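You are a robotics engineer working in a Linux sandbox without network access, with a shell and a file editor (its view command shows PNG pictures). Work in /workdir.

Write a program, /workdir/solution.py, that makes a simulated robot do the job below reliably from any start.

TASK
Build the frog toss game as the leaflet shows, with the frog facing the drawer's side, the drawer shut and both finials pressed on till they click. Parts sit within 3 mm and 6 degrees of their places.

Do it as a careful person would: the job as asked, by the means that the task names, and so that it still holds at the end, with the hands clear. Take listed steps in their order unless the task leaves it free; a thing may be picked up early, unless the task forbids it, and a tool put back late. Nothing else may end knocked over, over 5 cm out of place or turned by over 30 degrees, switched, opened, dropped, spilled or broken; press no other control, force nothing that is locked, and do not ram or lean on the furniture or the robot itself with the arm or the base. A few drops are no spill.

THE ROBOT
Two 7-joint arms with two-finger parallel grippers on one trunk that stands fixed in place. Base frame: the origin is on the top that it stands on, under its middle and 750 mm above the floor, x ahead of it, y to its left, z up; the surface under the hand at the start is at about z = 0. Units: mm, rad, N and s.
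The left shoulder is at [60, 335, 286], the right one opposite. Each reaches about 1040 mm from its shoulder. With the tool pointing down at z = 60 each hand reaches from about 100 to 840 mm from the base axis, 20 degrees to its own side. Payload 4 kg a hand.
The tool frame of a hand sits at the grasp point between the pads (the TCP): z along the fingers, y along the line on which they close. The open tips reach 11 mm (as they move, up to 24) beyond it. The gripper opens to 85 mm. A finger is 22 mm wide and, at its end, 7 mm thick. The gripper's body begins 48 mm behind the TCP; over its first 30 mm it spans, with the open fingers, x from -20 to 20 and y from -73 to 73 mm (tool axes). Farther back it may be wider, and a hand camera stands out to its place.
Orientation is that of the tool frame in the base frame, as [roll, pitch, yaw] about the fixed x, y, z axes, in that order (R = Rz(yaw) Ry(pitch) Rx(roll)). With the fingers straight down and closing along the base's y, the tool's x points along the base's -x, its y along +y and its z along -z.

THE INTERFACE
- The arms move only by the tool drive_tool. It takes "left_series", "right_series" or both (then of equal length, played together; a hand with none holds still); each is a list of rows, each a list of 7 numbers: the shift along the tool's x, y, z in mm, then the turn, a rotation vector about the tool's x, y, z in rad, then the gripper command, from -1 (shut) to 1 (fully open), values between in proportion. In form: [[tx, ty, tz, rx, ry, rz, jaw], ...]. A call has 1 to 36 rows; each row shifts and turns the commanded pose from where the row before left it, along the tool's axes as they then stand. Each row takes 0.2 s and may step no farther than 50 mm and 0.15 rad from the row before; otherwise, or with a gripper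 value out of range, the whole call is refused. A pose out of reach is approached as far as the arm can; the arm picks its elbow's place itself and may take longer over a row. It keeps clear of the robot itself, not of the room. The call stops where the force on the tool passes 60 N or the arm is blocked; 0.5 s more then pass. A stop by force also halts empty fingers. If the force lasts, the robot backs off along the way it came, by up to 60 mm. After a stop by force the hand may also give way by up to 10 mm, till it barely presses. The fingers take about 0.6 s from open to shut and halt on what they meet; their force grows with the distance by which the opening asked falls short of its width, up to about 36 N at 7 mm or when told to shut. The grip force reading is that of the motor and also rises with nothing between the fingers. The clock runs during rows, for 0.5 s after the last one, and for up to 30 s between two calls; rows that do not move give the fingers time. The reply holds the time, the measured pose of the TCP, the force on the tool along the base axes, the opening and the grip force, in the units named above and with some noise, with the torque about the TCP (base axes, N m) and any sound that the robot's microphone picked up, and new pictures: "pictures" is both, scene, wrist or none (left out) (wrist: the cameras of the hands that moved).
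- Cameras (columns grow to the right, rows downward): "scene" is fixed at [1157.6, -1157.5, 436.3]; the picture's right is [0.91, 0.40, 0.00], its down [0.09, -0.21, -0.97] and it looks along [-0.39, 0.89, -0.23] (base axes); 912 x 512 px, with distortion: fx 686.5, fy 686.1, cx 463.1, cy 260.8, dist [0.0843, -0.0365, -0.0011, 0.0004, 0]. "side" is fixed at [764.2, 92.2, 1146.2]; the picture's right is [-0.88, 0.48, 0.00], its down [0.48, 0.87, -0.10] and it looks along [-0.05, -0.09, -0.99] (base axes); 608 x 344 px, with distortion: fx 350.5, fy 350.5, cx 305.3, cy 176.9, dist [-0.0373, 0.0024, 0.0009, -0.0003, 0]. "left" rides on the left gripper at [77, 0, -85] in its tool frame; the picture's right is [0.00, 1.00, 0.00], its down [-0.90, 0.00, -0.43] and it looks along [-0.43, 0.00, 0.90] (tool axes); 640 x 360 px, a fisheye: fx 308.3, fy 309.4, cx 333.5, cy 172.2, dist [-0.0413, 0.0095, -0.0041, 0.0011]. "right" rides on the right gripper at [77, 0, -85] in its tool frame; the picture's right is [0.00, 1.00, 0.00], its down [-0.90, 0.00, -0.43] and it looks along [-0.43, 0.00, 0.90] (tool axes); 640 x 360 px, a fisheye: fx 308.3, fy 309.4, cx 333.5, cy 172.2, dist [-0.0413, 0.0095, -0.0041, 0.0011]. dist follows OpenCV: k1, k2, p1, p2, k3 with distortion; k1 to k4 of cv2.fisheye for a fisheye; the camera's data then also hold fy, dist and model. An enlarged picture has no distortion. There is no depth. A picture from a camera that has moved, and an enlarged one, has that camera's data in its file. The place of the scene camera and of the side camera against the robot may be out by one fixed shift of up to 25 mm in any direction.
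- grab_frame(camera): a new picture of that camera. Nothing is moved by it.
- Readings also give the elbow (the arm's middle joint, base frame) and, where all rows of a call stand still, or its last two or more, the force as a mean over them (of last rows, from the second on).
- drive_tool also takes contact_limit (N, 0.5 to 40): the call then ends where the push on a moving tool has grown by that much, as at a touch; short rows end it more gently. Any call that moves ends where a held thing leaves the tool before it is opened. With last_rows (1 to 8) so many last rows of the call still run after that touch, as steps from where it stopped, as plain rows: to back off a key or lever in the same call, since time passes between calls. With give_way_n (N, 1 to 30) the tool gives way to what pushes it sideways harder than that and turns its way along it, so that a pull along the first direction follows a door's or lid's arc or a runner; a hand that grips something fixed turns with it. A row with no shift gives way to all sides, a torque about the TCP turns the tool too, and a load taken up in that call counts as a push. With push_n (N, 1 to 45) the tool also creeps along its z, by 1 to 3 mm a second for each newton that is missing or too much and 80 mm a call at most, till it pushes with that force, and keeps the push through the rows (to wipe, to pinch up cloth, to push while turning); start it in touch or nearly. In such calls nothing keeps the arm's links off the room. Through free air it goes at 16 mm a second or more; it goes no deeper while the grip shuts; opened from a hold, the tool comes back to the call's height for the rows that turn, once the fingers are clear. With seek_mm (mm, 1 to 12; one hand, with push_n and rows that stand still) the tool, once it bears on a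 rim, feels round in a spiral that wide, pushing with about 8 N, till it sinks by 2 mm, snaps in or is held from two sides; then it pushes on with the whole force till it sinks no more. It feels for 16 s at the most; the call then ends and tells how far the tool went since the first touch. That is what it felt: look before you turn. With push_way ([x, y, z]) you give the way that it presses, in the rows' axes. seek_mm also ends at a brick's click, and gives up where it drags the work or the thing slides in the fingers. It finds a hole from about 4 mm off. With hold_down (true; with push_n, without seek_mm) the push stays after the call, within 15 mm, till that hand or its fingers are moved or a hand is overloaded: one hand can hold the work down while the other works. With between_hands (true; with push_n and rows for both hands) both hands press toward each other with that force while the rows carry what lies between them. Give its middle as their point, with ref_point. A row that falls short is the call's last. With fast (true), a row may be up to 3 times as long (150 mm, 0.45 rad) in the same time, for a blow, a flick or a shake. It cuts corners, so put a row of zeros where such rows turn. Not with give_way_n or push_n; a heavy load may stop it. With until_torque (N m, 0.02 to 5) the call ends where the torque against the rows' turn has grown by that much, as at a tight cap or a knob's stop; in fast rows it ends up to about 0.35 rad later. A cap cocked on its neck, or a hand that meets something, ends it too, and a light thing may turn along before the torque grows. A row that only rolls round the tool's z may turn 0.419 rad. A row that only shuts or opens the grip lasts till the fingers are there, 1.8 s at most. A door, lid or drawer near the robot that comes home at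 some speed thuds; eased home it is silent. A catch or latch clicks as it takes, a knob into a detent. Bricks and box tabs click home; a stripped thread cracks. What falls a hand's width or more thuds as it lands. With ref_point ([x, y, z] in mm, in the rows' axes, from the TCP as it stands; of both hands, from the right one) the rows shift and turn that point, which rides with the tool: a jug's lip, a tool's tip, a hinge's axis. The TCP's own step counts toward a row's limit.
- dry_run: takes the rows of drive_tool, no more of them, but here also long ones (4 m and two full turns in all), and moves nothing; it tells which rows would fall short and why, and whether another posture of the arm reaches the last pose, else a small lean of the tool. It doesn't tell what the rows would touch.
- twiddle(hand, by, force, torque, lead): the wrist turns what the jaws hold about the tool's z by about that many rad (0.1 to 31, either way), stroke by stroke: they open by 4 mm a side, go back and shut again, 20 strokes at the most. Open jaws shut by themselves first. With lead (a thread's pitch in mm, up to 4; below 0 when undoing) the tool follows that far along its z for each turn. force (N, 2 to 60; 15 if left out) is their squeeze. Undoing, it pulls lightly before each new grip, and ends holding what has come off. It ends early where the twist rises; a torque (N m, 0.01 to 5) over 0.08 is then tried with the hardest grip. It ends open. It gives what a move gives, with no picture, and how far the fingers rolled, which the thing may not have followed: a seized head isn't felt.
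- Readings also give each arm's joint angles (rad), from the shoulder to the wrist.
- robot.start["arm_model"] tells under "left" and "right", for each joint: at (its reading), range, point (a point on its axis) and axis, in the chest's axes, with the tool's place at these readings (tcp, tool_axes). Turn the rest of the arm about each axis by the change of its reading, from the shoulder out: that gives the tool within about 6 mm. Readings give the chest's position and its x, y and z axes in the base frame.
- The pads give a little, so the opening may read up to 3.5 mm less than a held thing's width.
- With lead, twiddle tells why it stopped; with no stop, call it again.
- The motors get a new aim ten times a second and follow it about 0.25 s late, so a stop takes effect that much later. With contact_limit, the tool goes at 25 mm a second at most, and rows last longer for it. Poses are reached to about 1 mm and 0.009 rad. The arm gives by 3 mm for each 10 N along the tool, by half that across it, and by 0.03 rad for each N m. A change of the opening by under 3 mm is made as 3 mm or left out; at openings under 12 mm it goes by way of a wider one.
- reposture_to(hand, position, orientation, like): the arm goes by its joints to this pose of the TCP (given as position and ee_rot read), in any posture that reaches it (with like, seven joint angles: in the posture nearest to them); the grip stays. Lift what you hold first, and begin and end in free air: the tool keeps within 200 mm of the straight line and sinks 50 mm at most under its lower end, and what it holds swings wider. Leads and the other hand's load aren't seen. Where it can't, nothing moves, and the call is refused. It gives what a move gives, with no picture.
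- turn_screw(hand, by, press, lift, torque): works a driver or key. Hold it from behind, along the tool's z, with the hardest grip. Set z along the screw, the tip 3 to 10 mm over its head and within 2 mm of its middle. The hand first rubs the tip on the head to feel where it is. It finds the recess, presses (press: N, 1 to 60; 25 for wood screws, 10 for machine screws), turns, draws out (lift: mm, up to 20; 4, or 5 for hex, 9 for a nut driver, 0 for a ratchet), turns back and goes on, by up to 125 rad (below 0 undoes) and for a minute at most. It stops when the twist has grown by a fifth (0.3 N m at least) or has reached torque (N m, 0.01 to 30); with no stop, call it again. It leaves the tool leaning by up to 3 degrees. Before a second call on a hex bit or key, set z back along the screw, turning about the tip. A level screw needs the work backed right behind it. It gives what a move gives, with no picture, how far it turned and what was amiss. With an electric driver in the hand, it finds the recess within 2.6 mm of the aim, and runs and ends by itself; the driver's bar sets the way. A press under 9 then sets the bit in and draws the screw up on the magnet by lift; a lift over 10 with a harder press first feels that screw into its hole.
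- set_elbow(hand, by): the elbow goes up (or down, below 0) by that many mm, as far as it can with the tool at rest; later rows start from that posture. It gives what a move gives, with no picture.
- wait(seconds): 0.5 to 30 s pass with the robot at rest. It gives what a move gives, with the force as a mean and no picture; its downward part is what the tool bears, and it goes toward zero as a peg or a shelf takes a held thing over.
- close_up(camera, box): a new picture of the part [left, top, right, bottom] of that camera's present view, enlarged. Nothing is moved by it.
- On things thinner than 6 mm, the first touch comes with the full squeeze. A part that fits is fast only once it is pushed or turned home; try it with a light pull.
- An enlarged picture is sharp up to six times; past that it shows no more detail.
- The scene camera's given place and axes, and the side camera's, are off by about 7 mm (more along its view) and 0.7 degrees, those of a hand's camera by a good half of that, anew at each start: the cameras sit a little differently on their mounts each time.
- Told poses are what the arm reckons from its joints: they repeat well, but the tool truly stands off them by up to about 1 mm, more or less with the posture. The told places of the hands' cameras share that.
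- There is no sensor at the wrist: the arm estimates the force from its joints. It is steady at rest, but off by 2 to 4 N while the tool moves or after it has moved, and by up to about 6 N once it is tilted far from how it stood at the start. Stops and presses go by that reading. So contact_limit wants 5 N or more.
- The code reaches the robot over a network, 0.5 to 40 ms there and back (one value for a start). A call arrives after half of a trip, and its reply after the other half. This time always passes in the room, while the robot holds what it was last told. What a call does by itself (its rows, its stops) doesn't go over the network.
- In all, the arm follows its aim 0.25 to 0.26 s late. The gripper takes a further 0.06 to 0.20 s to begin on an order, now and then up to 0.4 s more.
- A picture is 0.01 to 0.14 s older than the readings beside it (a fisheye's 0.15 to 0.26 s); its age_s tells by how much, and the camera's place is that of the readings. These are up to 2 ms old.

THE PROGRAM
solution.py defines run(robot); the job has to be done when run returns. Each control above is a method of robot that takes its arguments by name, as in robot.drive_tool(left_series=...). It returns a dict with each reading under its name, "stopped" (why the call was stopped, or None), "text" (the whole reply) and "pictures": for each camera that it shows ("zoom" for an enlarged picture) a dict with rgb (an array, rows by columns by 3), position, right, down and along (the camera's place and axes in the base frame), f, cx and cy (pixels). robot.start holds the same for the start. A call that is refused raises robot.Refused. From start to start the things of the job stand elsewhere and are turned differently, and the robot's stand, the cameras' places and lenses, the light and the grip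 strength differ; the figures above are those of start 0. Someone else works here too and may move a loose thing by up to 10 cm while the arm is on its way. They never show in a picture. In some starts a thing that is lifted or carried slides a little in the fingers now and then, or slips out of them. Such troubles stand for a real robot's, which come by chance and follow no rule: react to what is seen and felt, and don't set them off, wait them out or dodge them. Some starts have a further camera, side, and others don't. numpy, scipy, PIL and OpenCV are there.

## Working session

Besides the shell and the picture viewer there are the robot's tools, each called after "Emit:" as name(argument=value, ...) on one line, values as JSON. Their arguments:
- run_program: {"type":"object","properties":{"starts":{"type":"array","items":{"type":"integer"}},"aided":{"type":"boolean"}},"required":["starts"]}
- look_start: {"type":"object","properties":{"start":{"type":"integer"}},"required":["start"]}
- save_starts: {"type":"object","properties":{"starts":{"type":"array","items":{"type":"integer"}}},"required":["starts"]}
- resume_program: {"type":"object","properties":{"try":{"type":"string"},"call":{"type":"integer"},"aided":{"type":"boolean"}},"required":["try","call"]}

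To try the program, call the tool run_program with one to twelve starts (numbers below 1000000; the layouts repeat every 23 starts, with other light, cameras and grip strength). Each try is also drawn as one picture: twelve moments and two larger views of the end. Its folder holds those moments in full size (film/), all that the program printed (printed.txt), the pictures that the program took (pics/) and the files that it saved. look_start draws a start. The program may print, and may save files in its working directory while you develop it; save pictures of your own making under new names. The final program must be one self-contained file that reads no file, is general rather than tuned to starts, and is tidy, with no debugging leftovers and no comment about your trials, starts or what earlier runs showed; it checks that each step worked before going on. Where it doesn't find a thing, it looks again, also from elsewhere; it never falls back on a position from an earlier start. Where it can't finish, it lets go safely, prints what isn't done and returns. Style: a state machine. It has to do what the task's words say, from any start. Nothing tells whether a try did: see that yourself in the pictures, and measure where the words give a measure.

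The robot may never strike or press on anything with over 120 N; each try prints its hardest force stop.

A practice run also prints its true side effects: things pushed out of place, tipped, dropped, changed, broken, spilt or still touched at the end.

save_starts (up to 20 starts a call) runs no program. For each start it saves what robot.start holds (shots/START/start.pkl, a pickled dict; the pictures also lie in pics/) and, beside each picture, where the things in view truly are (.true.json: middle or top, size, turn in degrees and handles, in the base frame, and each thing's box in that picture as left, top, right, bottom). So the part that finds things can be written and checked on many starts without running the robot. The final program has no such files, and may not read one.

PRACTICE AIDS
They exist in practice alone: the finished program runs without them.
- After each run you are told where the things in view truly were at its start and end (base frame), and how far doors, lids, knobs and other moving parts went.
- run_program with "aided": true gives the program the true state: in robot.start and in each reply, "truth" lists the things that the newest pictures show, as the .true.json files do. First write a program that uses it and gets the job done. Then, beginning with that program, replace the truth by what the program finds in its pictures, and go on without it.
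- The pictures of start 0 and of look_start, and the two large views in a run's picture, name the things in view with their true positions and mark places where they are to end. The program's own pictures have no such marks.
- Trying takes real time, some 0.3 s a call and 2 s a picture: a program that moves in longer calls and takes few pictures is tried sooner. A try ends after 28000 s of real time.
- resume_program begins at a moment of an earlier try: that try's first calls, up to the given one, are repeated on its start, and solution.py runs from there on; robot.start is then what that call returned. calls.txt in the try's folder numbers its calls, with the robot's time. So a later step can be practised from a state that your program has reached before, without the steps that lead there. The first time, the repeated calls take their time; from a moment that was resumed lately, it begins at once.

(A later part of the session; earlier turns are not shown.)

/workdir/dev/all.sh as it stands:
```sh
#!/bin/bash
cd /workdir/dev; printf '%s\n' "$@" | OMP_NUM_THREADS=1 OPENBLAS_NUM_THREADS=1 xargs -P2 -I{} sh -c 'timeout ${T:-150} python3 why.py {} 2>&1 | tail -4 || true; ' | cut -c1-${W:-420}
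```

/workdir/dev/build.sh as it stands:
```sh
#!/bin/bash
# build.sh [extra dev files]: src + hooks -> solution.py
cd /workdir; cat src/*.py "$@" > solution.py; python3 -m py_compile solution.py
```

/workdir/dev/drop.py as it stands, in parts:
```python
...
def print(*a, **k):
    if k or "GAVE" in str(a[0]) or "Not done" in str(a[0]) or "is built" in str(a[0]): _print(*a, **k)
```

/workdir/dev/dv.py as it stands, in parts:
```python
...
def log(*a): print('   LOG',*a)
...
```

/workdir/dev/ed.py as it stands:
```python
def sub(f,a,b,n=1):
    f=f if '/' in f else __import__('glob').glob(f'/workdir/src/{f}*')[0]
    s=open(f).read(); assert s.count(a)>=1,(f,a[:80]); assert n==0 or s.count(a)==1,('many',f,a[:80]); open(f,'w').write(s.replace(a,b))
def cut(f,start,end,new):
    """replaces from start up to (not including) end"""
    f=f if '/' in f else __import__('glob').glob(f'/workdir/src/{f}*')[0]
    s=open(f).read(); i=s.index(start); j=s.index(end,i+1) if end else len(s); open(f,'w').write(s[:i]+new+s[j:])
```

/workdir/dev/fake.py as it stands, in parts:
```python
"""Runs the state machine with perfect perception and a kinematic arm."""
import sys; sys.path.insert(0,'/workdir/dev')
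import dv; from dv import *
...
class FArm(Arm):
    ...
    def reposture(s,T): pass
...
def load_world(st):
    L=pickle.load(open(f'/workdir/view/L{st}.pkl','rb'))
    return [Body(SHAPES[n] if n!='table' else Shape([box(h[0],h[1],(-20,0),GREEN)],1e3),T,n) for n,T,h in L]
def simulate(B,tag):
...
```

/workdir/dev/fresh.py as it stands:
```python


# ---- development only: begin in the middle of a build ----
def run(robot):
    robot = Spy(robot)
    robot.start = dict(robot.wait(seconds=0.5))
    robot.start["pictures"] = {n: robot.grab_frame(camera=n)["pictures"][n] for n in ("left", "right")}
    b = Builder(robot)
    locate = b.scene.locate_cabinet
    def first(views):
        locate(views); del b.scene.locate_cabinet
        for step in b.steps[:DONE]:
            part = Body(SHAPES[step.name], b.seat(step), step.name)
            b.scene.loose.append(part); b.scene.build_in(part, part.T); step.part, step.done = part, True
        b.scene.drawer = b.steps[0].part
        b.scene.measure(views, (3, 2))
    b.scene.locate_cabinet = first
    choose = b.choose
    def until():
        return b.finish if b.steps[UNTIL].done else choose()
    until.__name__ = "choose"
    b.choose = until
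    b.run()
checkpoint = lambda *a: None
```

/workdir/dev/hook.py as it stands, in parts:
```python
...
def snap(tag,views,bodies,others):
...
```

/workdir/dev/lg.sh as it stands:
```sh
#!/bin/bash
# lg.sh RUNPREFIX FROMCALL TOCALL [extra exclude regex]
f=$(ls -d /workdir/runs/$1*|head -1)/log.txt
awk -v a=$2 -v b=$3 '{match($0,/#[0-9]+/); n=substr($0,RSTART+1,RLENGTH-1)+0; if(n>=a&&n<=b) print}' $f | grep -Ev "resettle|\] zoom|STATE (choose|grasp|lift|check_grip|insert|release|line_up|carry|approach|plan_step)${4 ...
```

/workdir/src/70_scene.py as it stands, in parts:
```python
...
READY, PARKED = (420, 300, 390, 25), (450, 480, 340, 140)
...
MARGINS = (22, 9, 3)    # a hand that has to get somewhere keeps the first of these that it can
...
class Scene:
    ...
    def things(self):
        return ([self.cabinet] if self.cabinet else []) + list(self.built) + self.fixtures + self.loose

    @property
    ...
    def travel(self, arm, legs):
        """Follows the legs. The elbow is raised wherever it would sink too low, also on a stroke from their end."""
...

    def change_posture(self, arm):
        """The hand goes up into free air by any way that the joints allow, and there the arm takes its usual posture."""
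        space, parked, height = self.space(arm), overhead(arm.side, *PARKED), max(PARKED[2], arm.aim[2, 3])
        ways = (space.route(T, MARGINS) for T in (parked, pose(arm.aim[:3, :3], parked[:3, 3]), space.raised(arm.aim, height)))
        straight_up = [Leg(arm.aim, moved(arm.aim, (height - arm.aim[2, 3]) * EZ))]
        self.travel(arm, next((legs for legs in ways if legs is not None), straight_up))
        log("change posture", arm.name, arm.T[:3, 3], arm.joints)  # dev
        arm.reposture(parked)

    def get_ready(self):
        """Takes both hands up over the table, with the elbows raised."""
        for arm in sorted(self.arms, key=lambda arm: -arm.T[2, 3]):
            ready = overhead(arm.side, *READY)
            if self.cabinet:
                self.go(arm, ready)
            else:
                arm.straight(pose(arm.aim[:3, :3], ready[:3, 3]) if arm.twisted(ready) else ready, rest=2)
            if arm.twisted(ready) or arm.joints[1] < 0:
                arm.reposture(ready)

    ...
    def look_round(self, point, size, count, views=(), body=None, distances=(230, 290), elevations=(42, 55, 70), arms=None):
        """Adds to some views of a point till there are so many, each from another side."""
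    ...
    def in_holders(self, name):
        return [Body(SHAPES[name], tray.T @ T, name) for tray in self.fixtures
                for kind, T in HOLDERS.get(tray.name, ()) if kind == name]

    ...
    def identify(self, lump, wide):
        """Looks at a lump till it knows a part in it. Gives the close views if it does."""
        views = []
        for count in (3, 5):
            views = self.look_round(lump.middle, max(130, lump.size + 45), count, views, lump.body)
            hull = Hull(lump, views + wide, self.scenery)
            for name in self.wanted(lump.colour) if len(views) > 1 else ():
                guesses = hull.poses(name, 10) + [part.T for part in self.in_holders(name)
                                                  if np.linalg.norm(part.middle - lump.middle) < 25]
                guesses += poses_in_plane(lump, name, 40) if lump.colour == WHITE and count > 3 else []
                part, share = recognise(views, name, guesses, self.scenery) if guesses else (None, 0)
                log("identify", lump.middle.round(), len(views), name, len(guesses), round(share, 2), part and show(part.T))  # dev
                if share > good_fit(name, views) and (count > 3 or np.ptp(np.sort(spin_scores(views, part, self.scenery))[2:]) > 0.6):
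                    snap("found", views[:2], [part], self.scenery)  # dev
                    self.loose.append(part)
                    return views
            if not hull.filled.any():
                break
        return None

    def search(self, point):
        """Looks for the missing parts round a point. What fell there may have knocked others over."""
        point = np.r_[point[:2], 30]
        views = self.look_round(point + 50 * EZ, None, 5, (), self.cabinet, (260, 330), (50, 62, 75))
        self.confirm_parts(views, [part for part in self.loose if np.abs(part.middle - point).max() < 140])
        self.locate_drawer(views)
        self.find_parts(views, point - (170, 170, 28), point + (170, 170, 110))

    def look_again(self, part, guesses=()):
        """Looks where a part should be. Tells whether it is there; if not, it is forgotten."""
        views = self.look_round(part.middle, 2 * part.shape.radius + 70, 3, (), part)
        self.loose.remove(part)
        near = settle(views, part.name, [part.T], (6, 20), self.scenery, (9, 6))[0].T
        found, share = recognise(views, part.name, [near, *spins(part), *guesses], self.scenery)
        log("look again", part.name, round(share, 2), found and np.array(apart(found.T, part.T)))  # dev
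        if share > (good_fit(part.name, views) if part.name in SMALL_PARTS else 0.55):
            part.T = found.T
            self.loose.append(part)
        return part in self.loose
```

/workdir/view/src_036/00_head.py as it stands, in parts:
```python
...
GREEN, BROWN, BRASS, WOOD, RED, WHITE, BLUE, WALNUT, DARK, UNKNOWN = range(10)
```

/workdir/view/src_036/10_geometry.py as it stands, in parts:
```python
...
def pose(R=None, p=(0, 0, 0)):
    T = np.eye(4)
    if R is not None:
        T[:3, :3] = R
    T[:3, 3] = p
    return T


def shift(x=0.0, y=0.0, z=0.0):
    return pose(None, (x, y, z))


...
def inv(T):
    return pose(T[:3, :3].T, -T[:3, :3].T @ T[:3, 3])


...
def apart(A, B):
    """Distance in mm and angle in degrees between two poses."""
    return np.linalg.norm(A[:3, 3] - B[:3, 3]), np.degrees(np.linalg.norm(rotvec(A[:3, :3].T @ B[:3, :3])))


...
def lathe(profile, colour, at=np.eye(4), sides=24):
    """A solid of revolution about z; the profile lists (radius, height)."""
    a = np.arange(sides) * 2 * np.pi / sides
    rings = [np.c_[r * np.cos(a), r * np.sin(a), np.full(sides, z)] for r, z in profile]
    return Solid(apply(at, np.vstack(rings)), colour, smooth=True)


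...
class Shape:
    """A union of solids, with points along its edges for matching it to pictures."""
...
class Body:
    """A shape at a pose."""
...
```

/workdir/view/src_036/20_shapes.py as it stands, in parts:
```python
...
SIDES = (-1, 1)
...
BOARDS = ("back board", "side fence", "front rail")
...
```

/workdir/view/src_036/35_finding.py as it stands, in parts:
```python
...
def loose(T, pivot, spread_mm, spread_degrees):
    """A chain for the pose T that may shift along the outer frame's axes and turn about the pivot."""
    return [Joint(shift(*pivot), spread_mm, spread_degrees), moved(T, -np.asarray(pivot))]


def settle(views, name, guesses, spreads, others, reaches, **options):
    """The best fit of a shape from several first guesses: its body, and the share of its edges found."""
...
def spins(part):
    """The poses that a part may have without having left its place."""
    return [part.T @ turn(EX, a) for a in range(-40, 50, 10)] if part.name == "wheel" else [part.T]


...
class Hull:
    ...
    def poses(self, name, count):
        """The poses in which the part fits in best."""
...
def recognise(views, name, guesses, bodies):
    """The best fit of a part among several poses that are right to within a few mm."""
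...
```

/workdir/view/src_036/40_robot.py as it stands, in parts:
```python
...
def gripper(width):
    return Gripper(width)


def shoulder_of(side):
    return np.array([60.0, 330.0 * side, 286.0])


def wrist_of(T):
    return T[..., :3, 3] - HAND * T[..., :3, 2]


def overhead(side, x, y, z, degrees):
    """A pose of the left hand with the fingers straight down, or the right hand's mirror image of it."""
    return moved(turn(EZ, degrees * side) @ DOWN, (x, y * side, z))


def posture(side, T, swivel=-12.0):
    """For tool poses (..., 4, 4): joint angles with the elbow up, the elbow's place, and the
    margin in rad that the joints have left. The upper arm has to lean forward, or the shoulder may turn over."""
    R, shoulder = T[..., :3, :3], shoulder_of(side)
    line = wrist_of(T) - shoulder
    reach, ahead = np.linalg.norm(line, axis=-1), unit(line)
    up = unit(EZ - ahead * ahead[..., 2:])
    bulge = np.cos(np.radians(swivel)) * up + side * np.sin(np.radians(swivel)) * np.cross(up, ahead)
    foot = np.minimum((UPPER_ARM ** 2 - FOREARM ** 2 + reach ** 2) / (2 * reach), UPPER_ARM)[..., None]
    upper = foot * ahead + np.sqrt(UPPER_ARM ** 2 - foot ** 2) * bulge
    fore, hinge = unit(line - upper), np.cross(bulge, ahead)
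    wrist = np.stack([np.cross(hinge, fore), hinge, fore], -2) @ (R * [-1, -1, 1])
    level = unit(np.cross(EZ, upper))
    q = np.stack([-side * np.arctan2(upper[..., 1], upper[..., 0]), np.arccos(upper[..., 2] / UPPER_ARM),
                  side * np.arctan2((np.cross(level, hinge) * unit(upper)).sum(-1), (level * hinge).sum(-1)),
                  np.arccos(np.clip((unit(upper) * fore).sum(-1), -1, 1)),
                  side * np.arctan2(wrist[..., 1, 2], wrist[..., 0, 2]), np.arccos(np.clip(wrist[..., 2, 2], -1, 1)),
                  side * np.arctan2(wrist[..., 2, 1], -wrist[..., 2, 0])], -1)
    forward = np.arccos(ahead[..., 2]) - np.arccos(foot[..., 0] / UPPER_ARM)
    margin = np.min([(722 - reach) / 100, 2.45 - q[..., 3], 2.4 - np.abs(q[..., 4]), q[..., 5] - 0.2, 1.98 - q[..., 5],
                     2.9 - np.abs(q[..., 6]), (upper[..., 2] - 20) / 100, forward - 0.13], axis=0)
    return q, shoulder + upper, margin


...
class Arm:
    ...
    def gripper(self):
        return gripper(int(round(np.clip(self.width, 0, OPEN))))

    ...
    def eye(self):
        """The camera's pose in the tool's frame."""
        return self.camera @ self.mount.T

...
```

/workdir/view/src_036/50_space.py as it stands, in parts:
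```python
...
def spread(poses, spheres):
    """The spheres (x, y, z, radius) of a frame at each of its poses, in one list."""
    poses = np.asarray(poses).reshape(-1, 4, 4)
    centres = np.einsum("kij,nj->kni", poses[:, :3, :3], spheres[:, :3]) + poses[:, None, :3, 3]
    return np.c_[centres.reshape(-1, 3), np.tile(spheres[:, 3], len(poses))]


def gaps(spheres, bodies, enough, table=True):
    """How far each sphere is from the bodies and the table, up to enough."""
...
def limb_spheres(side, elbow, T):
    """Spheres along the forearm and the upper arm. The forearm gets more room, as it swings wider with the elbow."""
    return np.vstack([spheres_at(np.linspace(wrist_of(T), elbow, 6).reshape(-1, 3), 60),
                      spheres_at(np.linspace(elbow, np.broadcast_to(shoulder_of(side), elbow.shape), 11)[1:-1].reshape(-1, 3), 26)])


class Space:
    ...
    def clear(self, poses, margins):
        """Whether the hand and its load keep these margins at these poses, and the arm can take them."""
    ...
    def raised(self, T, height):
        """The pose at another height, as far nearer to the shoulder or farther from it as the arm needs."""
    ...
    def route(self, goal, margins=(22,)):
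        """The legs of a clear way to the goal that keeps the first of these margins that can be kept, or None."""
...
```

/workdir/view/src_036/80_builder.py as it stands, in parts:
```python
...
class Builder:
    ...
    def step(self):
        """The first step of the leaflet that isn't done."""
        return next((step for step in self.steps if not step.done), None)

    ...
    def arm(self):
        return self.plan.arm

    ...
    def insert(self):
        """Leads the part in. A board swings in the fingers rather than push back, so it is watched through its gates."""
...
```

View /workdir/view/a.png

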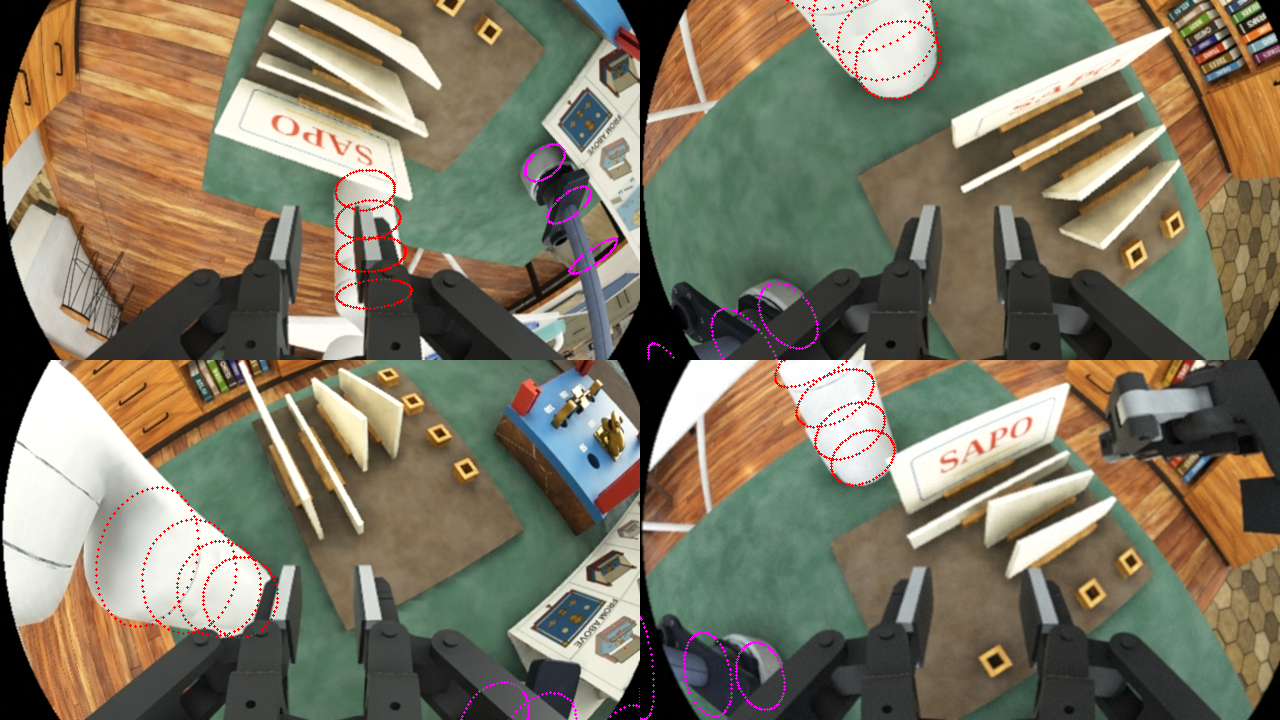

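```bash
cd /workdir && python3 - <<'E'
import sys; sys.path.insert(0,'/workdir/dev')
from ed import *
cut('70','    def change_posture(self, arm):','    def get_ready(self):','''    def change_posture(self, arm):
        """The hand goes up into free air by any way that the joints allow, and there the arm takes its usual posture."""
        space, parked = self.space(arm), overhead(arm.side, *PARKED)
        for T in (parked, pose(arm.aim[:3, :3], parked[:3, 3]), space.raised(arm.aim, max(PARKED[2], arm.aim[2, 3]))):
            legs = space.route(T, MARGINS)
            if legs is not None:
                self.travel(arm, legs)
                log("change posture", arm.name, arm.T[:3, 3], arm.joints)  # dev
                with contextlib.suppress(self.robot.Refused):
                    arm.reposture(parked)
                return

''')
sub('70','''        return ([self.cabinet] if self.cabinet else []) + list(self.built) + self.fixtures + self.loose
''','''        return ([self.cabinet] if self.cabinet else []) + list(self.built) + self.fixtures + self.loose + STANDS
''')
sub('70','''        found, share = recognise(views, part.name, [near, *spins(part), *guesses], self.scenery)
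''','''        slid = [part.T @ shift(x=mm) for mm in (-24, -12, 12, 24) if part.name in BOARDS]
        found, share = recognise(views, part.name, [near, *spins(part), *slid, *guesses], self.scenery)
''')
sub('40','''def wrist_of(T):''','''# The feet of the two arms, and the trunk between them
STANDS = [Body(Shape([lathe([(52, 0), (52, 240)], WHITE, sides=12)], 1e3), shift(*shoulder_of(side)[:2])) for side in SIDES]
STANDS += [Body(Shape([lathe([(60, 0), (60, 600)], DARK, sides=12)], 1e3), np.eye(4))]


def wrist_of(T):''')
sub('40','''    margin in rad that the joints have left. The upper arm has to lean forward, or the shoulder may turn over."""''',
'''    margin in rad that the joints have left. The upper arm has to lean forward, or the shoulder may turn over,
    and the wrist has to stay ahead of the shoulder, or the arm may wind itself round it."""''')
sub('40','''(upper[..., 2] - 20) / 100, forward - 0.13], axis=0)''','''(upper[..., 2] - 20) / 100, forward - 0.13, (line[..., 0] - 30) / 100], axis=0)''')
E
sed -n '/^class Body/,/^def /p' src/10_geometry.py | head -24; awk '/^def recognise/,/^$/' src/35_finding.py; grep -n "Refused\|reposture" dev/fake.py; awk '/^def free_spots/,/^$/' src/60_grasps.py; cat dev/why.py | head -30
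```

```text
class Body:
    """A shape at a pose."""

    def __init__(self, shape, T, name=""):
        self.shape, self.T, self.name = shape, T, name
        self.rests = []     # the ways up in which it has been put down

    @property
    def middle(self):
        return apply(self.T, self.shape.middle)

    @property
    def vertices(self):
        return apply(self.T, self.shape.vertices)


def cast(origin, rays, bodies):
def recognise(views, name, guesses, bodies):
    """The best fit of a part among several poses that are right to within a few mm."""
    board = name in BOARDS
    fits = [settle(views, name, [T], (10 if board else 4, 15), bodies, (12, 7) * board + (3.5, 2), most=90) for T in guesses]
    best = [body for body, _ in sorted(fits, key=lambda result: -result[1])[:3]]
    if board:
        best += [settle(views, name, lookalikes(name, best[0].T)[-1:], (3, 10), bodies, (3, 2))[0]]
    body, share = settle(views, name, [respun(views, body, bodies) for body in best], (3, 10), bodies, (2, 1.2, 1))
    outside = apply(body.T, skin(name)[skin(name)[:, 2] >= 0])
    return body, share * np.mean(gaps(spheres_at(outside), bodies, 1) > -2.5)
44:    def reposture(s,T): pass
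63:    class Refused(Exception): pass
def free_spots(table, bodies, near, count):
    """Bare spots of the table and the trays, those with much room, within easy reach and near some points first."""
    spots = lattice((280, -620, 0), (760, 621, 1), 20.0).reshape(-1, 3)
    spots = spots[within(table, spots, 60)]
    level = np.ones(len(spots), bool)
    for tray in (body for body in bodies if body.name in HOLDERS):
        slab, local = tray.shape.solids[0], apply(inv(tray.T), spots)
        outside = np.maximum(slab.low - local, local - slab.high)[:, :2].max(1)
        spots[outside < 0, 2] = TRAY
        level &= np.abs(outside) > 40
    bodies = [Body(Shape(b.shape.solids[1:], 1e3), b.T) if b.name in HOLDERS else b for b in bodies]
    free = np.min([gaps(spheres_at(spots + z * EZ), bodies, 130, table=False) + z / 2 for z in (3, 30, 60)], axis=0)
    from_base = np.linalg.norm(np.abs(spots) - shoulder_of(1) * [1, 1, 0], axis=1)
    cost = np.mean([np.linalg.norm(spots - p, axis=1) for p in near], axis=0) / 6 - free + np.maximum(np.abs(from_base - 480) - 70, 0) / 2
    chosen = []
    for k in np.argsort(cost):
        if level[k] and free[k] > 45 and len(chosen) < count and all(np.linalg.norm(spots[k] - spot) > 120 for spot in chosen):
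            chosen.append(spots[k])
    return chosen

import fake; from fake import *
def why(space,goal):
    arm=space.arm; print('  WHY',arm.name,'from',arm.aim[:3,3],'z',arm.aim[:3,2],'to',goal[:3,3],'z',goal[:3,2],'q',posture(arm.side,goal)[0],round(float(posture(arm.side,goal)[2]),2))
    def rep(poses,margins):
        poses=np.asarray(poses).reshape(-1,4,4); joints,elbows,slack=posture(arm.side,poses); o=[]
        if slack.min()<-.12: o.append(f'slack {slack.min():.2f} @{slack.argmin()}/{len(poses)} q{joints[slack.argmin()]}')
        if len(poses)>1 and np.abs(np.diff(joints[:,4:],axis=0)).max()>1: o.append('jump')
        sp,limb=spread(poses,space.spheres),limb_spheres(arm.side,elbows,poses); w=np.repeat(np.broadcast_to(margins,len(poses)),len(space.spheres))
        for b in space.bodies+[None]:
            g=gaps(sp,[b] if b else [],30,table=not b)-w
            if g.min()<0: o.append(f'{b and b.name} {g.min():.0f} @{g.argmin()//len(space.spheres)}/{len(poses)}')
        large=np.vstack([sp[sp[:,3]>30],limb]); d=np.linalg.norm(large[:,None,:3]-space.other_limb[None,:,:3],axis=-1).min()
        if d<=150: o.append(f'limbs {d:.0f}')
        if gaps(limb,space.bodies,21).min()<=20: o.append('limb-body')
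        if gaps(np.vstack([sp,limb]),space.other_hand,31,table=False).min()<=30: o.append('other hand')
        if o: out.append(', '.join(o))
        return not o
    out=[]; space.clear=rep; space.route(goal); print("      least",space.least)
    for l in out[:1]+out[-7::3]+out[-1:]: print('      ',l[:170])
_go=Scene.go; seen=set()
def go(s,arm,goal):
    try: _go(s,arm,goal)
    except Setback:
        k=(id(s),W.b.step.name)
        if k not in seen: seen.add(k); print('  other',s.other(arm).T[:3,3],W.b.state,W.b.step.name); why(s.space(arm),goal)
        raise
Scene.go=go
if __name__=='__main__':
    for st in sys.argv[1:]: simulate(load_world(st),st)
```

```bash
cd /workdir && cat > /tmp/x.py <<'E'

DONE, UNTIL = 9, 9
_survey = Builder.survey
def survey(self):
    nxt = _survey(self)
    Builder.survey = _survey
    scene = self.scene
    for part in [p for p in scene.loose if p.name == "back board"]: scene.loose.remove(part)
    part = scene.in_holders("back board")[0]; scene.loose.append(part)
    T0 = part.T
    views = scene.look_round(part.middle, 2 * part.shape.radius + 70, 3, (), part)
    scene.loose.remove(part)
    near = settle(views, part.name, [T0], (6, 20), scene.scenery, (9, 6))[0].T
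    for tag, guesses in (("old", [near, T0]), ("slid", [near, T0] + [T0 @ shift(x=mm) for mm in (-24, -12, 12, 24)])):
        found, share = recognise(views, part.name, guesses, scene.scenery)
        print(tag, round(share, 2), (inv(T0) @ found.T)[:3, 3], round(apart(T0, found.T)[1], 1))
        snap("again_" + tag, views, [found], scene.scenery)
    log("now the search")
    scene.search(part.middle)
    print("search found", [(p.name, p.middle) for p in scene.loose if p.name == "back board"], [a.joints for a in scene.arms])
    return nxt
Builder.survey = survey
E
dev/build.sh dev/hook.py dev/fresh.py /tmp/x.py; ls view/L*.pkl | tr '\n' ' '; (T=400 nohup dev/all.sh $(ls view/L*.pkl | sed 's/.*L//; s/.pkl//' | sort -n) > view/regress.txt 2>&1 &)
```

```text
view/L0.pkl view/L1.pkl view/L10.pkl view/L11.pkl view/L12.pkl view/L13.pkl view/L14.pkl view/L15.pkl view/L16.pkl view/L17.pkl view/L18.pkl view/L19.pkl view/L2.pkl view/L20.pkl view/L21.pkl view/L22.pkl view/L3.pkl view/L4.pkl view/L6.pkl view/L7.pkl view/L8.pkl view/L9.pkl 
```

Emit:
resume_program(try="036_start406", call=465)

```text
start 406: the program ran to its end; ended at 1087 s after 222 calls; force stops 0; side effects: none; picture: runs/040_start406/film.png
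truly, at the start (base frame, mm): frog game cabinet middle [431.0, -54.0, 48.0], turned 15.0 degrees; short post middle [213.0, 125.0, 38.0], turned -135.0 degrees; short post middle [305.0, 171.0, 38.0], turned 88.0 degrees; tall post middle [373.0, 192.0, 77.0], turned 133.0 degrees; tall post middle [420.0, 236.0, 77.0], turned 133.0 degrees; back board middle [222.0, 318.0, 61.0], turned -137.0 degrees; front rail middle [250.0, 287.0, 23.0], turned -137.0 degrees; side fence middle [305.0, 280.0, 58.0], turned -137.0 degrees; side fence middle [333.0, 249.0, 58.0], turned -137.0 degrees; brass bridge middle [605.0, -132.0, 27.0], turned 76.0 degrees; brass bridge middle [795.0, -96.0, 27.0], turned 77.0 degrees; brass frog middle [718.0, -92.0, 40.0], turned 136.0 degrees; paddle wheel middle [706.0, -176.0, 30.0], turned 136.0 degrees; token drawer middle [640.0, -328.0, 30.0], turned 142.0 degrees; finial middle [847.0, -159.0, 20.0], turned 79.0 degrees; finial middle [763.0, -216.0, 20.0], turned -116.0 degrees
truly, at the end (base frame, mm): frog game cabinet middle [409.0, -91.0, 48.0], turned 140.0 degrees; short post middle [550.0, -103.0, 83.0], turned 141.0 degrees; short post middle [372.0, 46.0, 83.0], turned -130.0 degrees; tall post middle [446.0, -227.0, 120.0], turned 50.0 degrees; tall post middle [268.0, -78.0, 120.0], turned -40.0 degrees; back board middle [357.0, -153.0, 121.0], turned 140.0 degrees; front rail middle [250.0, 287.0, 23.0], turned -137.0 degrees; side fence middle [305.0, 280.0, 58.0], turned -137.0 degrees; side fence middle [333.0, 249.0, 58.0], turned -137.0 degrees; brass bridge middle [481.0, -104.0, 82.0], turned -40.0 degrees; brass bridge middle [383.0, -22.0, 82.0], turned -39.0 degrees; brass frog middle [387.0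, -116.0, 88.0], turned 141.0 degrees; paddle wheel middle [435.0, -60.0, 88.0], turned 140.0 degrees; token drawer middle [432.0, -63.0, 32.0], turned 140.0 degrees; finial middle [846.0, -159.0, 20.0], turned 79.0 degrees; finial middle [763.0, -216.0, 20.0], turned -116.0 degrees
old 0.5 [9.09 0.3  0.79] 0.7
slid 0.74 [-13.77   0.28   0.53] 0.2
search found [] [array([ 0.28,  0.25, -0.29,  1.97,  0.09,  0.94,  2.06]), array([ 0.16,  1.14,  0.38,  0.52, -0.41,  1.33,  0.36])]
back board: the back board lies otherwise than expected
Not done: front rail, side fence, side fence, finial, finial
```

```bash
cd /workdir; W=300 dev/lg.sh 040 0 999 'grooves|line up|grip |entry|entered|on course|elbow raised' | head -60; cat view/regress.txt | cut -c1-200
```

```text
[658.4 #3] STATE survey drawer
[690.5 #11] cabinet [408.44 -90.93 -0.12] head 140.2 tilt 0.0 0.65
[690.5 #11] brass tray [706.9 -175.63 -0.09] head 136.0 tilt 0.0
[690.5 #11] wood tray [371.95 191.83 0.2] head 42.6 tilt 0.0
[718.5 #30] calibrated [2.39 1.86 -3.38 0.35 0.16 0.04] [-1.83 3.31 -1.89 0.91 -0.11 -0.72]
[718.5 #30] confirm back board [2.87 0.37] 0.49
[718.5 #30] confirm side fence [0.29 0.33] 0.78
[718.5 #30] confirm side fence [0.42 0.53] 0.75
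[718.5 #30] confirm front rail [2.53 4.45] 0.89
[718.5 #30] lumps [(2, ([762., -216., 28.]), 173), (2, ([852., -160., 16.]), 110), (2, ([296., 202., 44.]), 26), (2, ([364., 272., 52.]), 21), (2, ([322., 300., 66.]), 16)]
[733.1 #42] identify [762. -216. 28.] 3 finial 11 0.87 [762.79 -216.49 9.81] head -114.7 tilt 0.5
[741.5 #53] identify [852. -160. 16.] 3 finial 10 0.9 [845.63 -159.38 9.38] head -162.8 tilt 0.2
[755.7 #62] now the search
[778.0 #78] confirm side fence [0.55 0.25] 0.88
[778.0 #78] confirm side fence [0.31 0.62] 0.87
[778.0 #78] confirm front rail [2.18 4.01] 0.76
[778.0 #78] lumps [(5, ([187., 276., 72.]), 10341), (5, ([79., 186., 112.]), 893), (5, ([371., 254., 56.]), 396), (5, ([353., 172., 68.]), 253)]
[792.6 #87] identify [187. 276. 72.] 3 back board 10 0.36 [229.97 147.86 70.91] head 41.1 tilt 88.7
[801.3 #93] identify [187. 276. 72.] 5 back board 48 0.23 [182.54 222.14 73.62] head 57.3 tilt 82.2
[816.8 #102] identify [79. 186. 112.] 3 back board 10 0.11 [256.11 225.39 -17.52] head 1.1 tilt 18.2
[822.2 #108] identify [79. 186. 112.] 5 back board 50 0.12 [176.49 205.82 -54.1] head 161.7 tilt 85.4
[836.5 #117] identify [371. 254. 56.] 3 back board 0 0 None
[843.6 #123] identify [371. 254. 56.] 5 back board 40 0.15 [362.86 274.96 20.65] head -68.4 tilt 16.3
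[858.7 #134] identify [353. 172. 68.] 3 back board 10 0.23 [323.15 204.39 88.94] head 171.5 tilt 70.7
[865.2 #140] identify [353. 172. 68.] 5 back board 40 0.13 [340.3 173.15 23.01] head -68.4 tilt 14.3
[865.2 #140] STATE search back board
[893.4 #150] confirm side fence [0.78 0.11] 0.78
[893.4 #150] confirm side fence [1.02 0.88] 0.73
[893.4 #150] confirm front rail [2.14 4.63] 0.89
[893.4 #150] confirm finial [1.09 4.31] 0.79
[893.4 #150] confirm finial [1.46 2.25] 0.83
[893.4 #150] confirm back board [3.07 0.63] 0.49
[893.4 #150] lumps []
[893.4 #150] plan None inf 0 0
[893.4 #150] plan ('left', 'back board', ([-50., 0., 98.]), np.float64(6.0), 23, 23, 'lean', 30, 30) 4.56 601 1
[893.4 #150] plan None inf 0 0
[899.9 #153] standoff back board 0.95 [5.95 5.5 -0.11] 1.2
[899.9 #153] SETBACK the back board lies otherwise than expected
[899.9 #153] plan None inf 0 0
[899.9 #153] plan ('left', 'back board', ([-30., 0., 98.]), np.float64(6.0), 23, 23, 'lean', 29, 29) 4.35 619 1
[899.9 #153] plan None inf 0 0
[901.3 #156] standoff back board 0.96 [2.59 2.14 0.06] 0.2
[912.8 #160] grasp True 6.0 6.0 [0.02 0.39 0.45] [-0.4 -0.4 0.9]
[915.4 #161] STATE hold_up back board
[919.4 #163] plan None inf 915 100
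[919.4 #163] plan None inf 901 92
[919.4 #163] plan None inf 1150 98
[919.4 #163] plan None inf 1112 98
[919.4 #163] plan None inf 823 100
[919.4 #163] plan None inf 819 92
[919.4 #163] plan ('right', 'back board', ([102.5, 0. , 98.]), np.float64(6.0), 15, 23, 'lean', 20, 20) 16.29 2402 1
[953.3 #165] STATE hand_over back board
[956.8 #169] plan None inf 1006 98
[956.8 #169] plan ('right', 'back board', ([102.5, 0. , 53.]), np.float64(6.0), 15, 23, 'lean', 33, 33) 18.71 2512 1
[956.8 #170] hand over False 1
[1000.2 #177] grasp True 6.0 6.0 [0. -0.64 0.03] [3.6 -0.4 1.5]
[1004.1 #180] STATE hold_up back board
[1004.1 #180] plan None inf 334 38
[1004.1 #180] plan None inf 312 24
[1004.1 #180] plan None inf 466 84
== 0: cab [557.  53.],105 -> [490.  70.],-10 rows 3057 dry 77 cpu 39 rests [] nowatch 0 ['plan_step/finial 13s']
      The game is built. x1 | raise x4 | hand gap -0.8 tall post in insert finial x1
== 1: cab [457. -10.],148 -> [440. -10.],-10 rows 3238 dry 76 cpu 47 rests ['short post'] nowatch 0 []
      The game is built. x1 | raise x5
== 2: cab [461.  22.],10 -> [450.  10.],-20 rows 3033 dry 73 cpu 41 rests [] nowatch 0 []
      The game is built. x1 | raise x5
== 4: cab [552.  59.],177 -> [420.  60.],90 rows 682 dry 23 cpu 11 rests [] nowatch 0 []
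      wheel: it wasn't found x4 | Not done: wheel, bridge, bridge, tall post, tall post, short post, short post, back board, front rail, side fence, side fence, finial, finial x1
== 3: cab [597.  57.],-14 -> [490.  70.],-10 rows 3252 dry 77 cpu 55 rests ['short post'] nowatch 0 ['plan_step/short post 15s']
      The game is built. x1 | raise x3
== 7: cab [538.  14.],-22 -> [470.  30.],-10 rows 3017 dry 75 cpu 44 rests [] nowatch 0 ['plan_step/finial 14s']
      The game is built. x1 | raise x3
== 6: cab [553.  13.],16 -> [470.  20.],0 rows 3449 dry 87 cpu 84 rests ['frog', 'bridge', 'finial'] nowatch 0 ['plan_step/bridge 16s', 'plan_step/finial 24s']
      The game is built. x1 | raise x9 | hand gap -0.2 tall post in insert finial x1
== 8: cab [606.  -8.],-26 -> [470.  40.],10 rows 3347 dry 80 cpu 69 rests ['finial', 'finial'] nowatch 0 ['plan_step/finial 28s', 'plan_step/finial 15s']
      The game is built. x1 | raise x5
== 10: cab [460. -47.],-165 -> [430. -40.],80 rows 2943 dry 68 cpu 45 rests [] nowatch 0 []
      The game is built. x1 | raise x1
== 9: cab [599.  51.],-13 -> [500.  80.],10 rows 3674 dry 94 cpu 122 rests ['drawer', 'frog', 'bridge', 'bridge', 'bridge'] nowatch 0 ['make_room/drawer 21s', 'plan_step/bridge 15s', 'plan_step/bridge
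      The game is built. x1 | raise x3
== 12: cab [422.  62.],2 -> [410.  10.],80 rows 1127 dry 32 cpu 10 rests [] nowatch 0 []
      tall post: it wasn't found x4 | Not done: tall post, tall post, short post, short post, back board, front rail, side fence, side fence, finial, finial x1
== 11: cab [536. -17.],86 -> [490.  10.],90 rows 2917 dry 69 cpu 53 rests [] nowatch 0 []
      The game is built. x1
== 14: cab [597.  -8.],79 -> [470.  30.],-10 rows 2946 dry 72 cpu 43 rests [] nowatch 0 ['plan_step/finial 16s']
      The game is built. x1 | raise x3
== 13: cab [444.  42.],-169 -> [450.  40.],-10 rows 3018 dry 72 cpu 61 rests [] nowatch 0 ['plan_step/short post 19s']
      The game is built. x1 | raise x3
== 16: cab [428. -39.],79 -> [428. -39.],79 rows 2826 dry 64 cpu 33 rests [] nowatch 0 []
      The game is built. x1 | raise x1
== 17: cab [496.  56.],-163 -> [450.  20.],-10 rows 3231 dry 77 cpu 53 rests ['short post'] nowatch 0 []
      The game is built. x1 | raise x6
== 15: cab [431. -53.],15 -> [410. -90.],140 rows 3410 dry 85 cpu 166 rests [] nowatch 0 ['hold_up/back board 48s', 'hand_over/back board 19s', 'hold_up/back board 45s', 'hand_over/back board 13s']
      back board: the back board is hard to turn over x1 | The game is built. x1 | raise x1
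== 18: cab [565.  12.],8 -> [450.  30.],0 rows 3657 dry 91 cpu 118 rests ['bridge', 'bridge', 'bridge', 'bridge'] nowatch 0 ['plan_step/bridge 30s', 'plan_step/bridge 22s', 'plan_step/bridge 17s', 'pl
      The game is built. x1 | raise x6
== 19: cab [578.  12.],-96 -> [470.  30.],-10 rows 3344 dry 87 cpu 60 rests ['frog', 'frog'] nowatch 0 ['plan_step/finial 24s']
      The game is built. x1 | raise x4 | hand gap -0.2 tall post in insert finial x1
== 21: cab [474.   4.],-179 -> [440.  10.],70 rows 3145 dry 73 cpu 49 rests ['bridge'] nowatch 0 ['plan_step/bridge 19s']
      The game is built. x1 | raise x1 | hand gap -0.3 tall post in insert finial x1
== 22: cab [597. -45.],83 -> [430. -40.],80 rows 3195 dry 74 cpu 52 rests ['finial'] nowatch 0 ['plan_step/finial 16s']
      The game is built. x1 | raise x4
== 20: cab [485.  50.],167 -> [470.  20.],0 rows 3616 dry 90 cpu 111 rests ['drawer', 'short post', 'short post'] nowatch 0 ['make_room/drawer 15s', 'plan_step/short post 29s', 'plan_step/finial 34s']
      The game is built. x1
```

```bash
cd /workdir && python3 - <<'E'
import sys; sys.path.insert(0,'/workdir/dev')
from ed import *
sub('40','(line[..., 0] - 30) / 100]','(line[..., 0] + 120) / 100]')
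sub('40','and the wrist has to stay ahead of the shoulder, or the arm may wind itself round it.','and the wrist mustn\'t get behind the shoulder, or the arm may wind itself round it.')
sub('70','''        slid = [part.T @ shift(x=mm) for mm in (-24, -12, 12, 24) if part.name in BOARDS]
        found, share = recognise(views, part.name, [near, *spins(part), *slid, *guesses], self.scenery)
''','''        found, share = recognise(views, part.name, [near, *spins(part), *slides(part), *guesses], self.scenery)
''')
sub('70','''                guesses = hull.poses(name, 10) + [part.T for part in self.in_holders(name)
                                                  if np.linalg.norm(part.middle - lump.middle) < 25]
''','''                in_holders = [part for part in self.in_holders(name) if np.linalg.norm(part.middle - lump.middle) < max(25, lump.size / 3)]
                guesses = hull.poses(name, 10) + [T for part in in_holders for T in (part.T, *slides(part))]
''')
sub('35','''def recognise(views''','''def slides(part):
    """Where a board may stand after it has fallen back into its slot."""
    return [part.T @ shift(x=mm) for mm in (-24, -12, 12, 24) if part.name in BOARDS]


def recognise(views''')
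E
grep -n "slides" src/*.py | cut -c1-140; sed -n '/^class Lump/,/^$/p;/^class Lump/,/def belongs_to/p' src/35_finding.py | uniq | head -24; cd dev; python3 - <<'E'
from fake import *
import collections
for L in ('4','12'):
    w=load_world(L)
    print(L, type(w), collections.Counter(b[0] if isinstance(b,tuple) else b.name for b in (w['loose'] if isinstance(w,dict) and 'loose' in w else getattr(w,'loose',None) or [])) )
E
cd ..; T=400 dev/all.sh 15 2
```

```text
src/35_finding.py:357:def slides(part):
src/60_grasps.py:356:def helpful_slides(arms, part, others, table):
src/60_grasps.py:375:    enough = [slide for slides in free for slide in itertools.islice(filter(is_enough, slides), 1)]
src/60_grasps.py:376:    roomier = [slide for slides in free for slide in slides if room_after(slide) > room_after(0) + 12]
src/60_grasps.py:412:    choices = helpful_slides(arms, part, [body for body in bodies if body is not part], table)
src/60_grasps.py:413:    for dragged, slide in [(dragged, slide) for slides in choices for dragged in (False, True) for slide in slides]:
src/70_scene.py:318:                guesses = hull.poses(name, 10) + [T for part in in_holders for T in (part.T, *slides(part))]
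src/70_scene.py:343:        found, share = recognise(views, part.name, [near, *spins(part), *slides(part), *guesses], self.scenery)
class Lump:
    """Something of one colour whose kind and pose aren't known yet."""

    def __init__(self, points, colour):
        self.points, self.colour = points, colour
        self.middle = (points.min(0) + points.max(0)) / 2
        self.size = np.linalg.norm(np.ptp(points, axis=0)) + 6
        low, high = points.min(0) - 4, points.max(0) + 4
        self.body = Body(Shape([box(*zip(low * [1, 1, 0], high), UNKNOWN)], 1e3), np.eye(4), "lump")

    def belongs_to(self, part):
4 <class 'list'> Counter()
12 <class 'list'> Counter()
== 2: cab [461.  22.],10 -> [450.  10.],-20 rows 3033 dry 73 cpu 53 rests [] nowatch 0 []
      The game is built. x1 | raise x5
== 15: cab [431. -53.],15 -> [410. -90.],140 rows 3410 dry 85 cpu 272 rests [] nowatch 0 ['hold_up/back board 101s', 'hand_over/back board 23s', 'hold_up/back board 80s', 'hand_over/back board 19s']
      back board: the back board is hard to turn over x1 | The game is built. x1 | raise x1
```

```bash
cd /workdir && python3 - <<'E'
import sys; sys.path.insert(0,'/workdir/dev')
from ed import *
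sub('35','def slides(part):','def along_slot(part):')
sub('70','*slides(part)','*along_slot(part)',0)
E
cd dev; sed -n '/^def load_world/,$p' fake.py | cut -c1-220 | head -50; sed -n '/^def room_to_take/,/^def resting/p' ../src/60_grasps.py | head -5; sed -n '/^def best_plan/,/^RESTS/p' ../src/60_grasps.py
```

```text
def load_world(st):
    L=pickle.load(open(f'/workdir/view/L{st}.pkl','rb'))
    return [Body(SHAPES[n] if n!='table' else Shape([box(h[0],h[1],(-20,0),GREEN)],1e3),T,n) for n,T,h in L]
def simulate(B,tag):
    W.B=B; W.rows=W.dry=W.pics=0; W.notes=[]; W.states=[]; LOG.clear(); t0=time.time()
    b=W.b=Builder(Rob()); c0=B[1].T.copy()
    import contextlib; buf=io.StringIO()
    with contextlib.redirect_stdout(sys.stdout if VERB else buf): b.run()
    slow=[f'{s[0]}/{s[1]} {n[2]-s[2]:.0f}s' for s,n in zip(W.states,W.states[1:]) if n[2]-s[2]>12]
    rest=[s[1] for s in W.states if s[0]=='put_down']; nowatch=sum(l.startswith('watch None') for l in LOG)
    print(f'== {tag}: cab {c0[:2,3].round()},{heading(c0):.0f} -> {B[1].T[:2,3].round()},{heading(B[1].T):.0f} rows {W.rows} dry {W.dry} cpu {time.time()-t0:.0f} rests {rest} nowatch {nowatch}',slow)
    print('     ',' | '.join(f'{k} x{v}' for k,v in collections.Counter(buf.getvalue().strip().split('\n')+W.notes).items())[:600],flush=True)
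if __name__=='__main__':
    for st in sys.argv[1:]: simulate(load_world(st),st)
def best_plan(arms, parts, targets, bodies, came_from, final, barred=(), choice=grasps_of):
    """The cheapest way to take one of the parts to one of the targets (pose, cost), or None."""
    options, grasps = [], choice(parts[0].name)
    for arm, part in itertools.product(arms, parts):
        taking = grasps.costs + awkwardness(arm.side, part.T @ grasps.tools, grasps.widths)
        taking += distrust(barred, arm.side, part.T @ grasps.tools)
        usable = np.flatnonzero(np.isfinite(taking))
        for target, extra in targets:
            costs = taking[usable] + extra + 1.2 * placing_cost(arm.side, target, came_from, grasps, usable)
            options += [(costs[i], arm, part, usable[i], target) for i in np.flatnonzero(np.isfinite(costs))]
    options.sort(key=lambda option: option[0])

    @functools.lru_cache(maxsize=None)
    def room_to_take(arm, part, k):
        others = [b for b in bodies if b is not part]
        return room(arm.side, part.T @ grasps.tools[k], grasps.widths[k], others, 40 * EZ) if grasps.fits(k) else (0, np.inf)

    best, least, tried = None, np.inf, 0
    for cost, arm, part, k, target in options:
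        if cost >= least or tried > 1000:
            break
        opening, taking = room_to_take(arm, part, k)
        if cost + taking < least:
            others, tried = [b for b in bodies if b is not part], tried + 1
            release, placing = room(arm.side, target @ grasps.tools[k], grasps.widths[k], others, came_from)
            if cost + taking + placing < least:
                least = cost + taking + placing
                best = Plan(arm, part, grasps.tools[k], grasps.widths[k], grasps.points[k], opening, target, release, final, least)
    log("plan", best and (best.arm.name, best.part.name, best.point, best.width, best.opening, best.release, "lean", round(angle((best.part.T @ best.tool)[:3, 2], -EZ)), round(angle((best.target @ best.tool)[:3, 2], -EZ))), round(least, 2), len(options), tried)  # dev
    return best


# For each kind, the directions in its own frame that point up when it rests on the table, and a cost
RESTS = {"frog": [((0, 0.41, 0.91), 0), ((0, -0.41, 0.91), 0), ((0.57, 0, 0.82), 1), ((-0.57, 0, 0.82), 1),
```

```bash
cd /workdir/dev && cat > t48.py <<'E'
import fake; from fake import *
for L in ('4','12'): print(L, sorted(collections.Counter(b.name for b in load_world(L)).items()))
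keep=list(STANDS); STANDS.clear()
_ps=Builder.plan_step
def ps(b):
    r=_ps(b)
    if b.step.name in BOARDS:
        p=b.plan
        for tag,T in (('take',p.part.T@p.tool),('put',p.target@p.tool)):
            q,e,m=posture(p.arm.side,T)
            sp=np.vstack([spread(T,gripper(23).fine)]); limb=limb_spheres(p.arm.side,e,T)
            print(b.step.name,p.arm.name,p.final,round(p.cost,1),tag,'tcp',T[:3,3].round(),'wrist',wrist_of(T).round(),'hand gaps',[round(gaps(sp,[s],200,False).min()) for s in keep],'limb',[round(gaps(limb,[s],200,False).min()) for s in keep],file=sys.stderr)
    return r
ps.__name__='plan_step'; Builder.plan_step=ps
simulate(load_world('15'),'15')
E
timeout 400 python3 t48.py; sed -n '/^def room(/,/^class Plan/p' ../src/60_grasps.py | head -30
```

```text
4 [('back board', 1), ('brass tray', 1), ('cabinet', 1), ('drawer', 1), ('frog', 1), ('front rail', 1), ('leaflet', 1), ('short post', 2), ('side fence', 2), ('table', 1), ('tall post', 2), ('wood tray', 1)]
12 [('brass tray', 1), ('bridge', 2), ('cabinet', 1), ('drawer', 1), ('finial', 2), ('frog', 1), ('leaflet', 1), ('short post', 1), ('table', 1), ('wheel', 1), ('wood tray', 1)]
== 15: cab [431. -53.],15 -> [410. -90.],140 rows 3170 dry 74 cpu 23 rests [] nowatch 0 []
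      The game is built. x1 | raise x2
def room(side, tool, width, bodies, came_from=None):
    """How the hand fits at a pose and on its way in: the opening to use, and a cost that is infinite if it doesn't."""
    poses = backed(tool, np.r_[7:40:8, 50, STANDOFF])
    if came_from is not None:
        poses = np.concatenate([poses, [moved(tool, came_from * share) for share in np.linspace(0.1, 1, 8)]])
    if gaps(limb_spheres(side, posture(side, poses[::3])[1], poses[::3]), bodies, 26).min() > 25:
        for extra, margin, cost in ((16, 3.5, 0), (9, 2.5, 0.8), (8, 1.0, 2)):
            opening = int(min(max(width, 7) + extra, OPEN))
            hands = np.vstack([gripper(opening).fine, gripper(width).fine[::3]])
            if all(gaps(spread(some, hands), bodies, margin + 1).min() > margin for some in (tool, poses)):
                return opening, cost
    return None, np.inf


class Plan:back board left False 5.6 take tcp [259. 353. 107.] wrist [373. 460. 374.] hand gaps [200, 120, 200] limb [200, 56, 200]
back board left False 5.6 put tcp [259. 353. 147.] wrist [373. 460. 414.] hand gaps [200, 120, 200] limb [200, 58, 200]
front rail left True 5.3 take tcp [311. 345.  48.] wrist [339. 398. 352.] hand gaps [200, 147, 200] limb [200, 56, 200]
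front rail left True 5.3 put tcp [526. -81. 109.] wrist [ 567. -116.  414.] hand gaps [200, 200, 200] limb [200, 40, 190]
side fence left True 1.9 take tcp [369. 284.  51.] wrist [408. 319. 356.] hand gaps [200, 200, 200] limb [200, 55, 200]
side fence left True 1.9 put tcp [ 531. -126.  112.] wrist [566. -85. 416.] hand gaps [200, 200, 200] limb [200, 42, 193]
side fence left True 1.5 take tcp [305. 281.  71.] wrist [348. 315. 375.] hand gaps [200, 140, 200] limb [200, 58, 200]
side fence left True 1.5 put tcp [321. -15. 131.] wrist [356.  26. 436.] hand gaps [200, 200, 200] limb [200, 56, 96]
```

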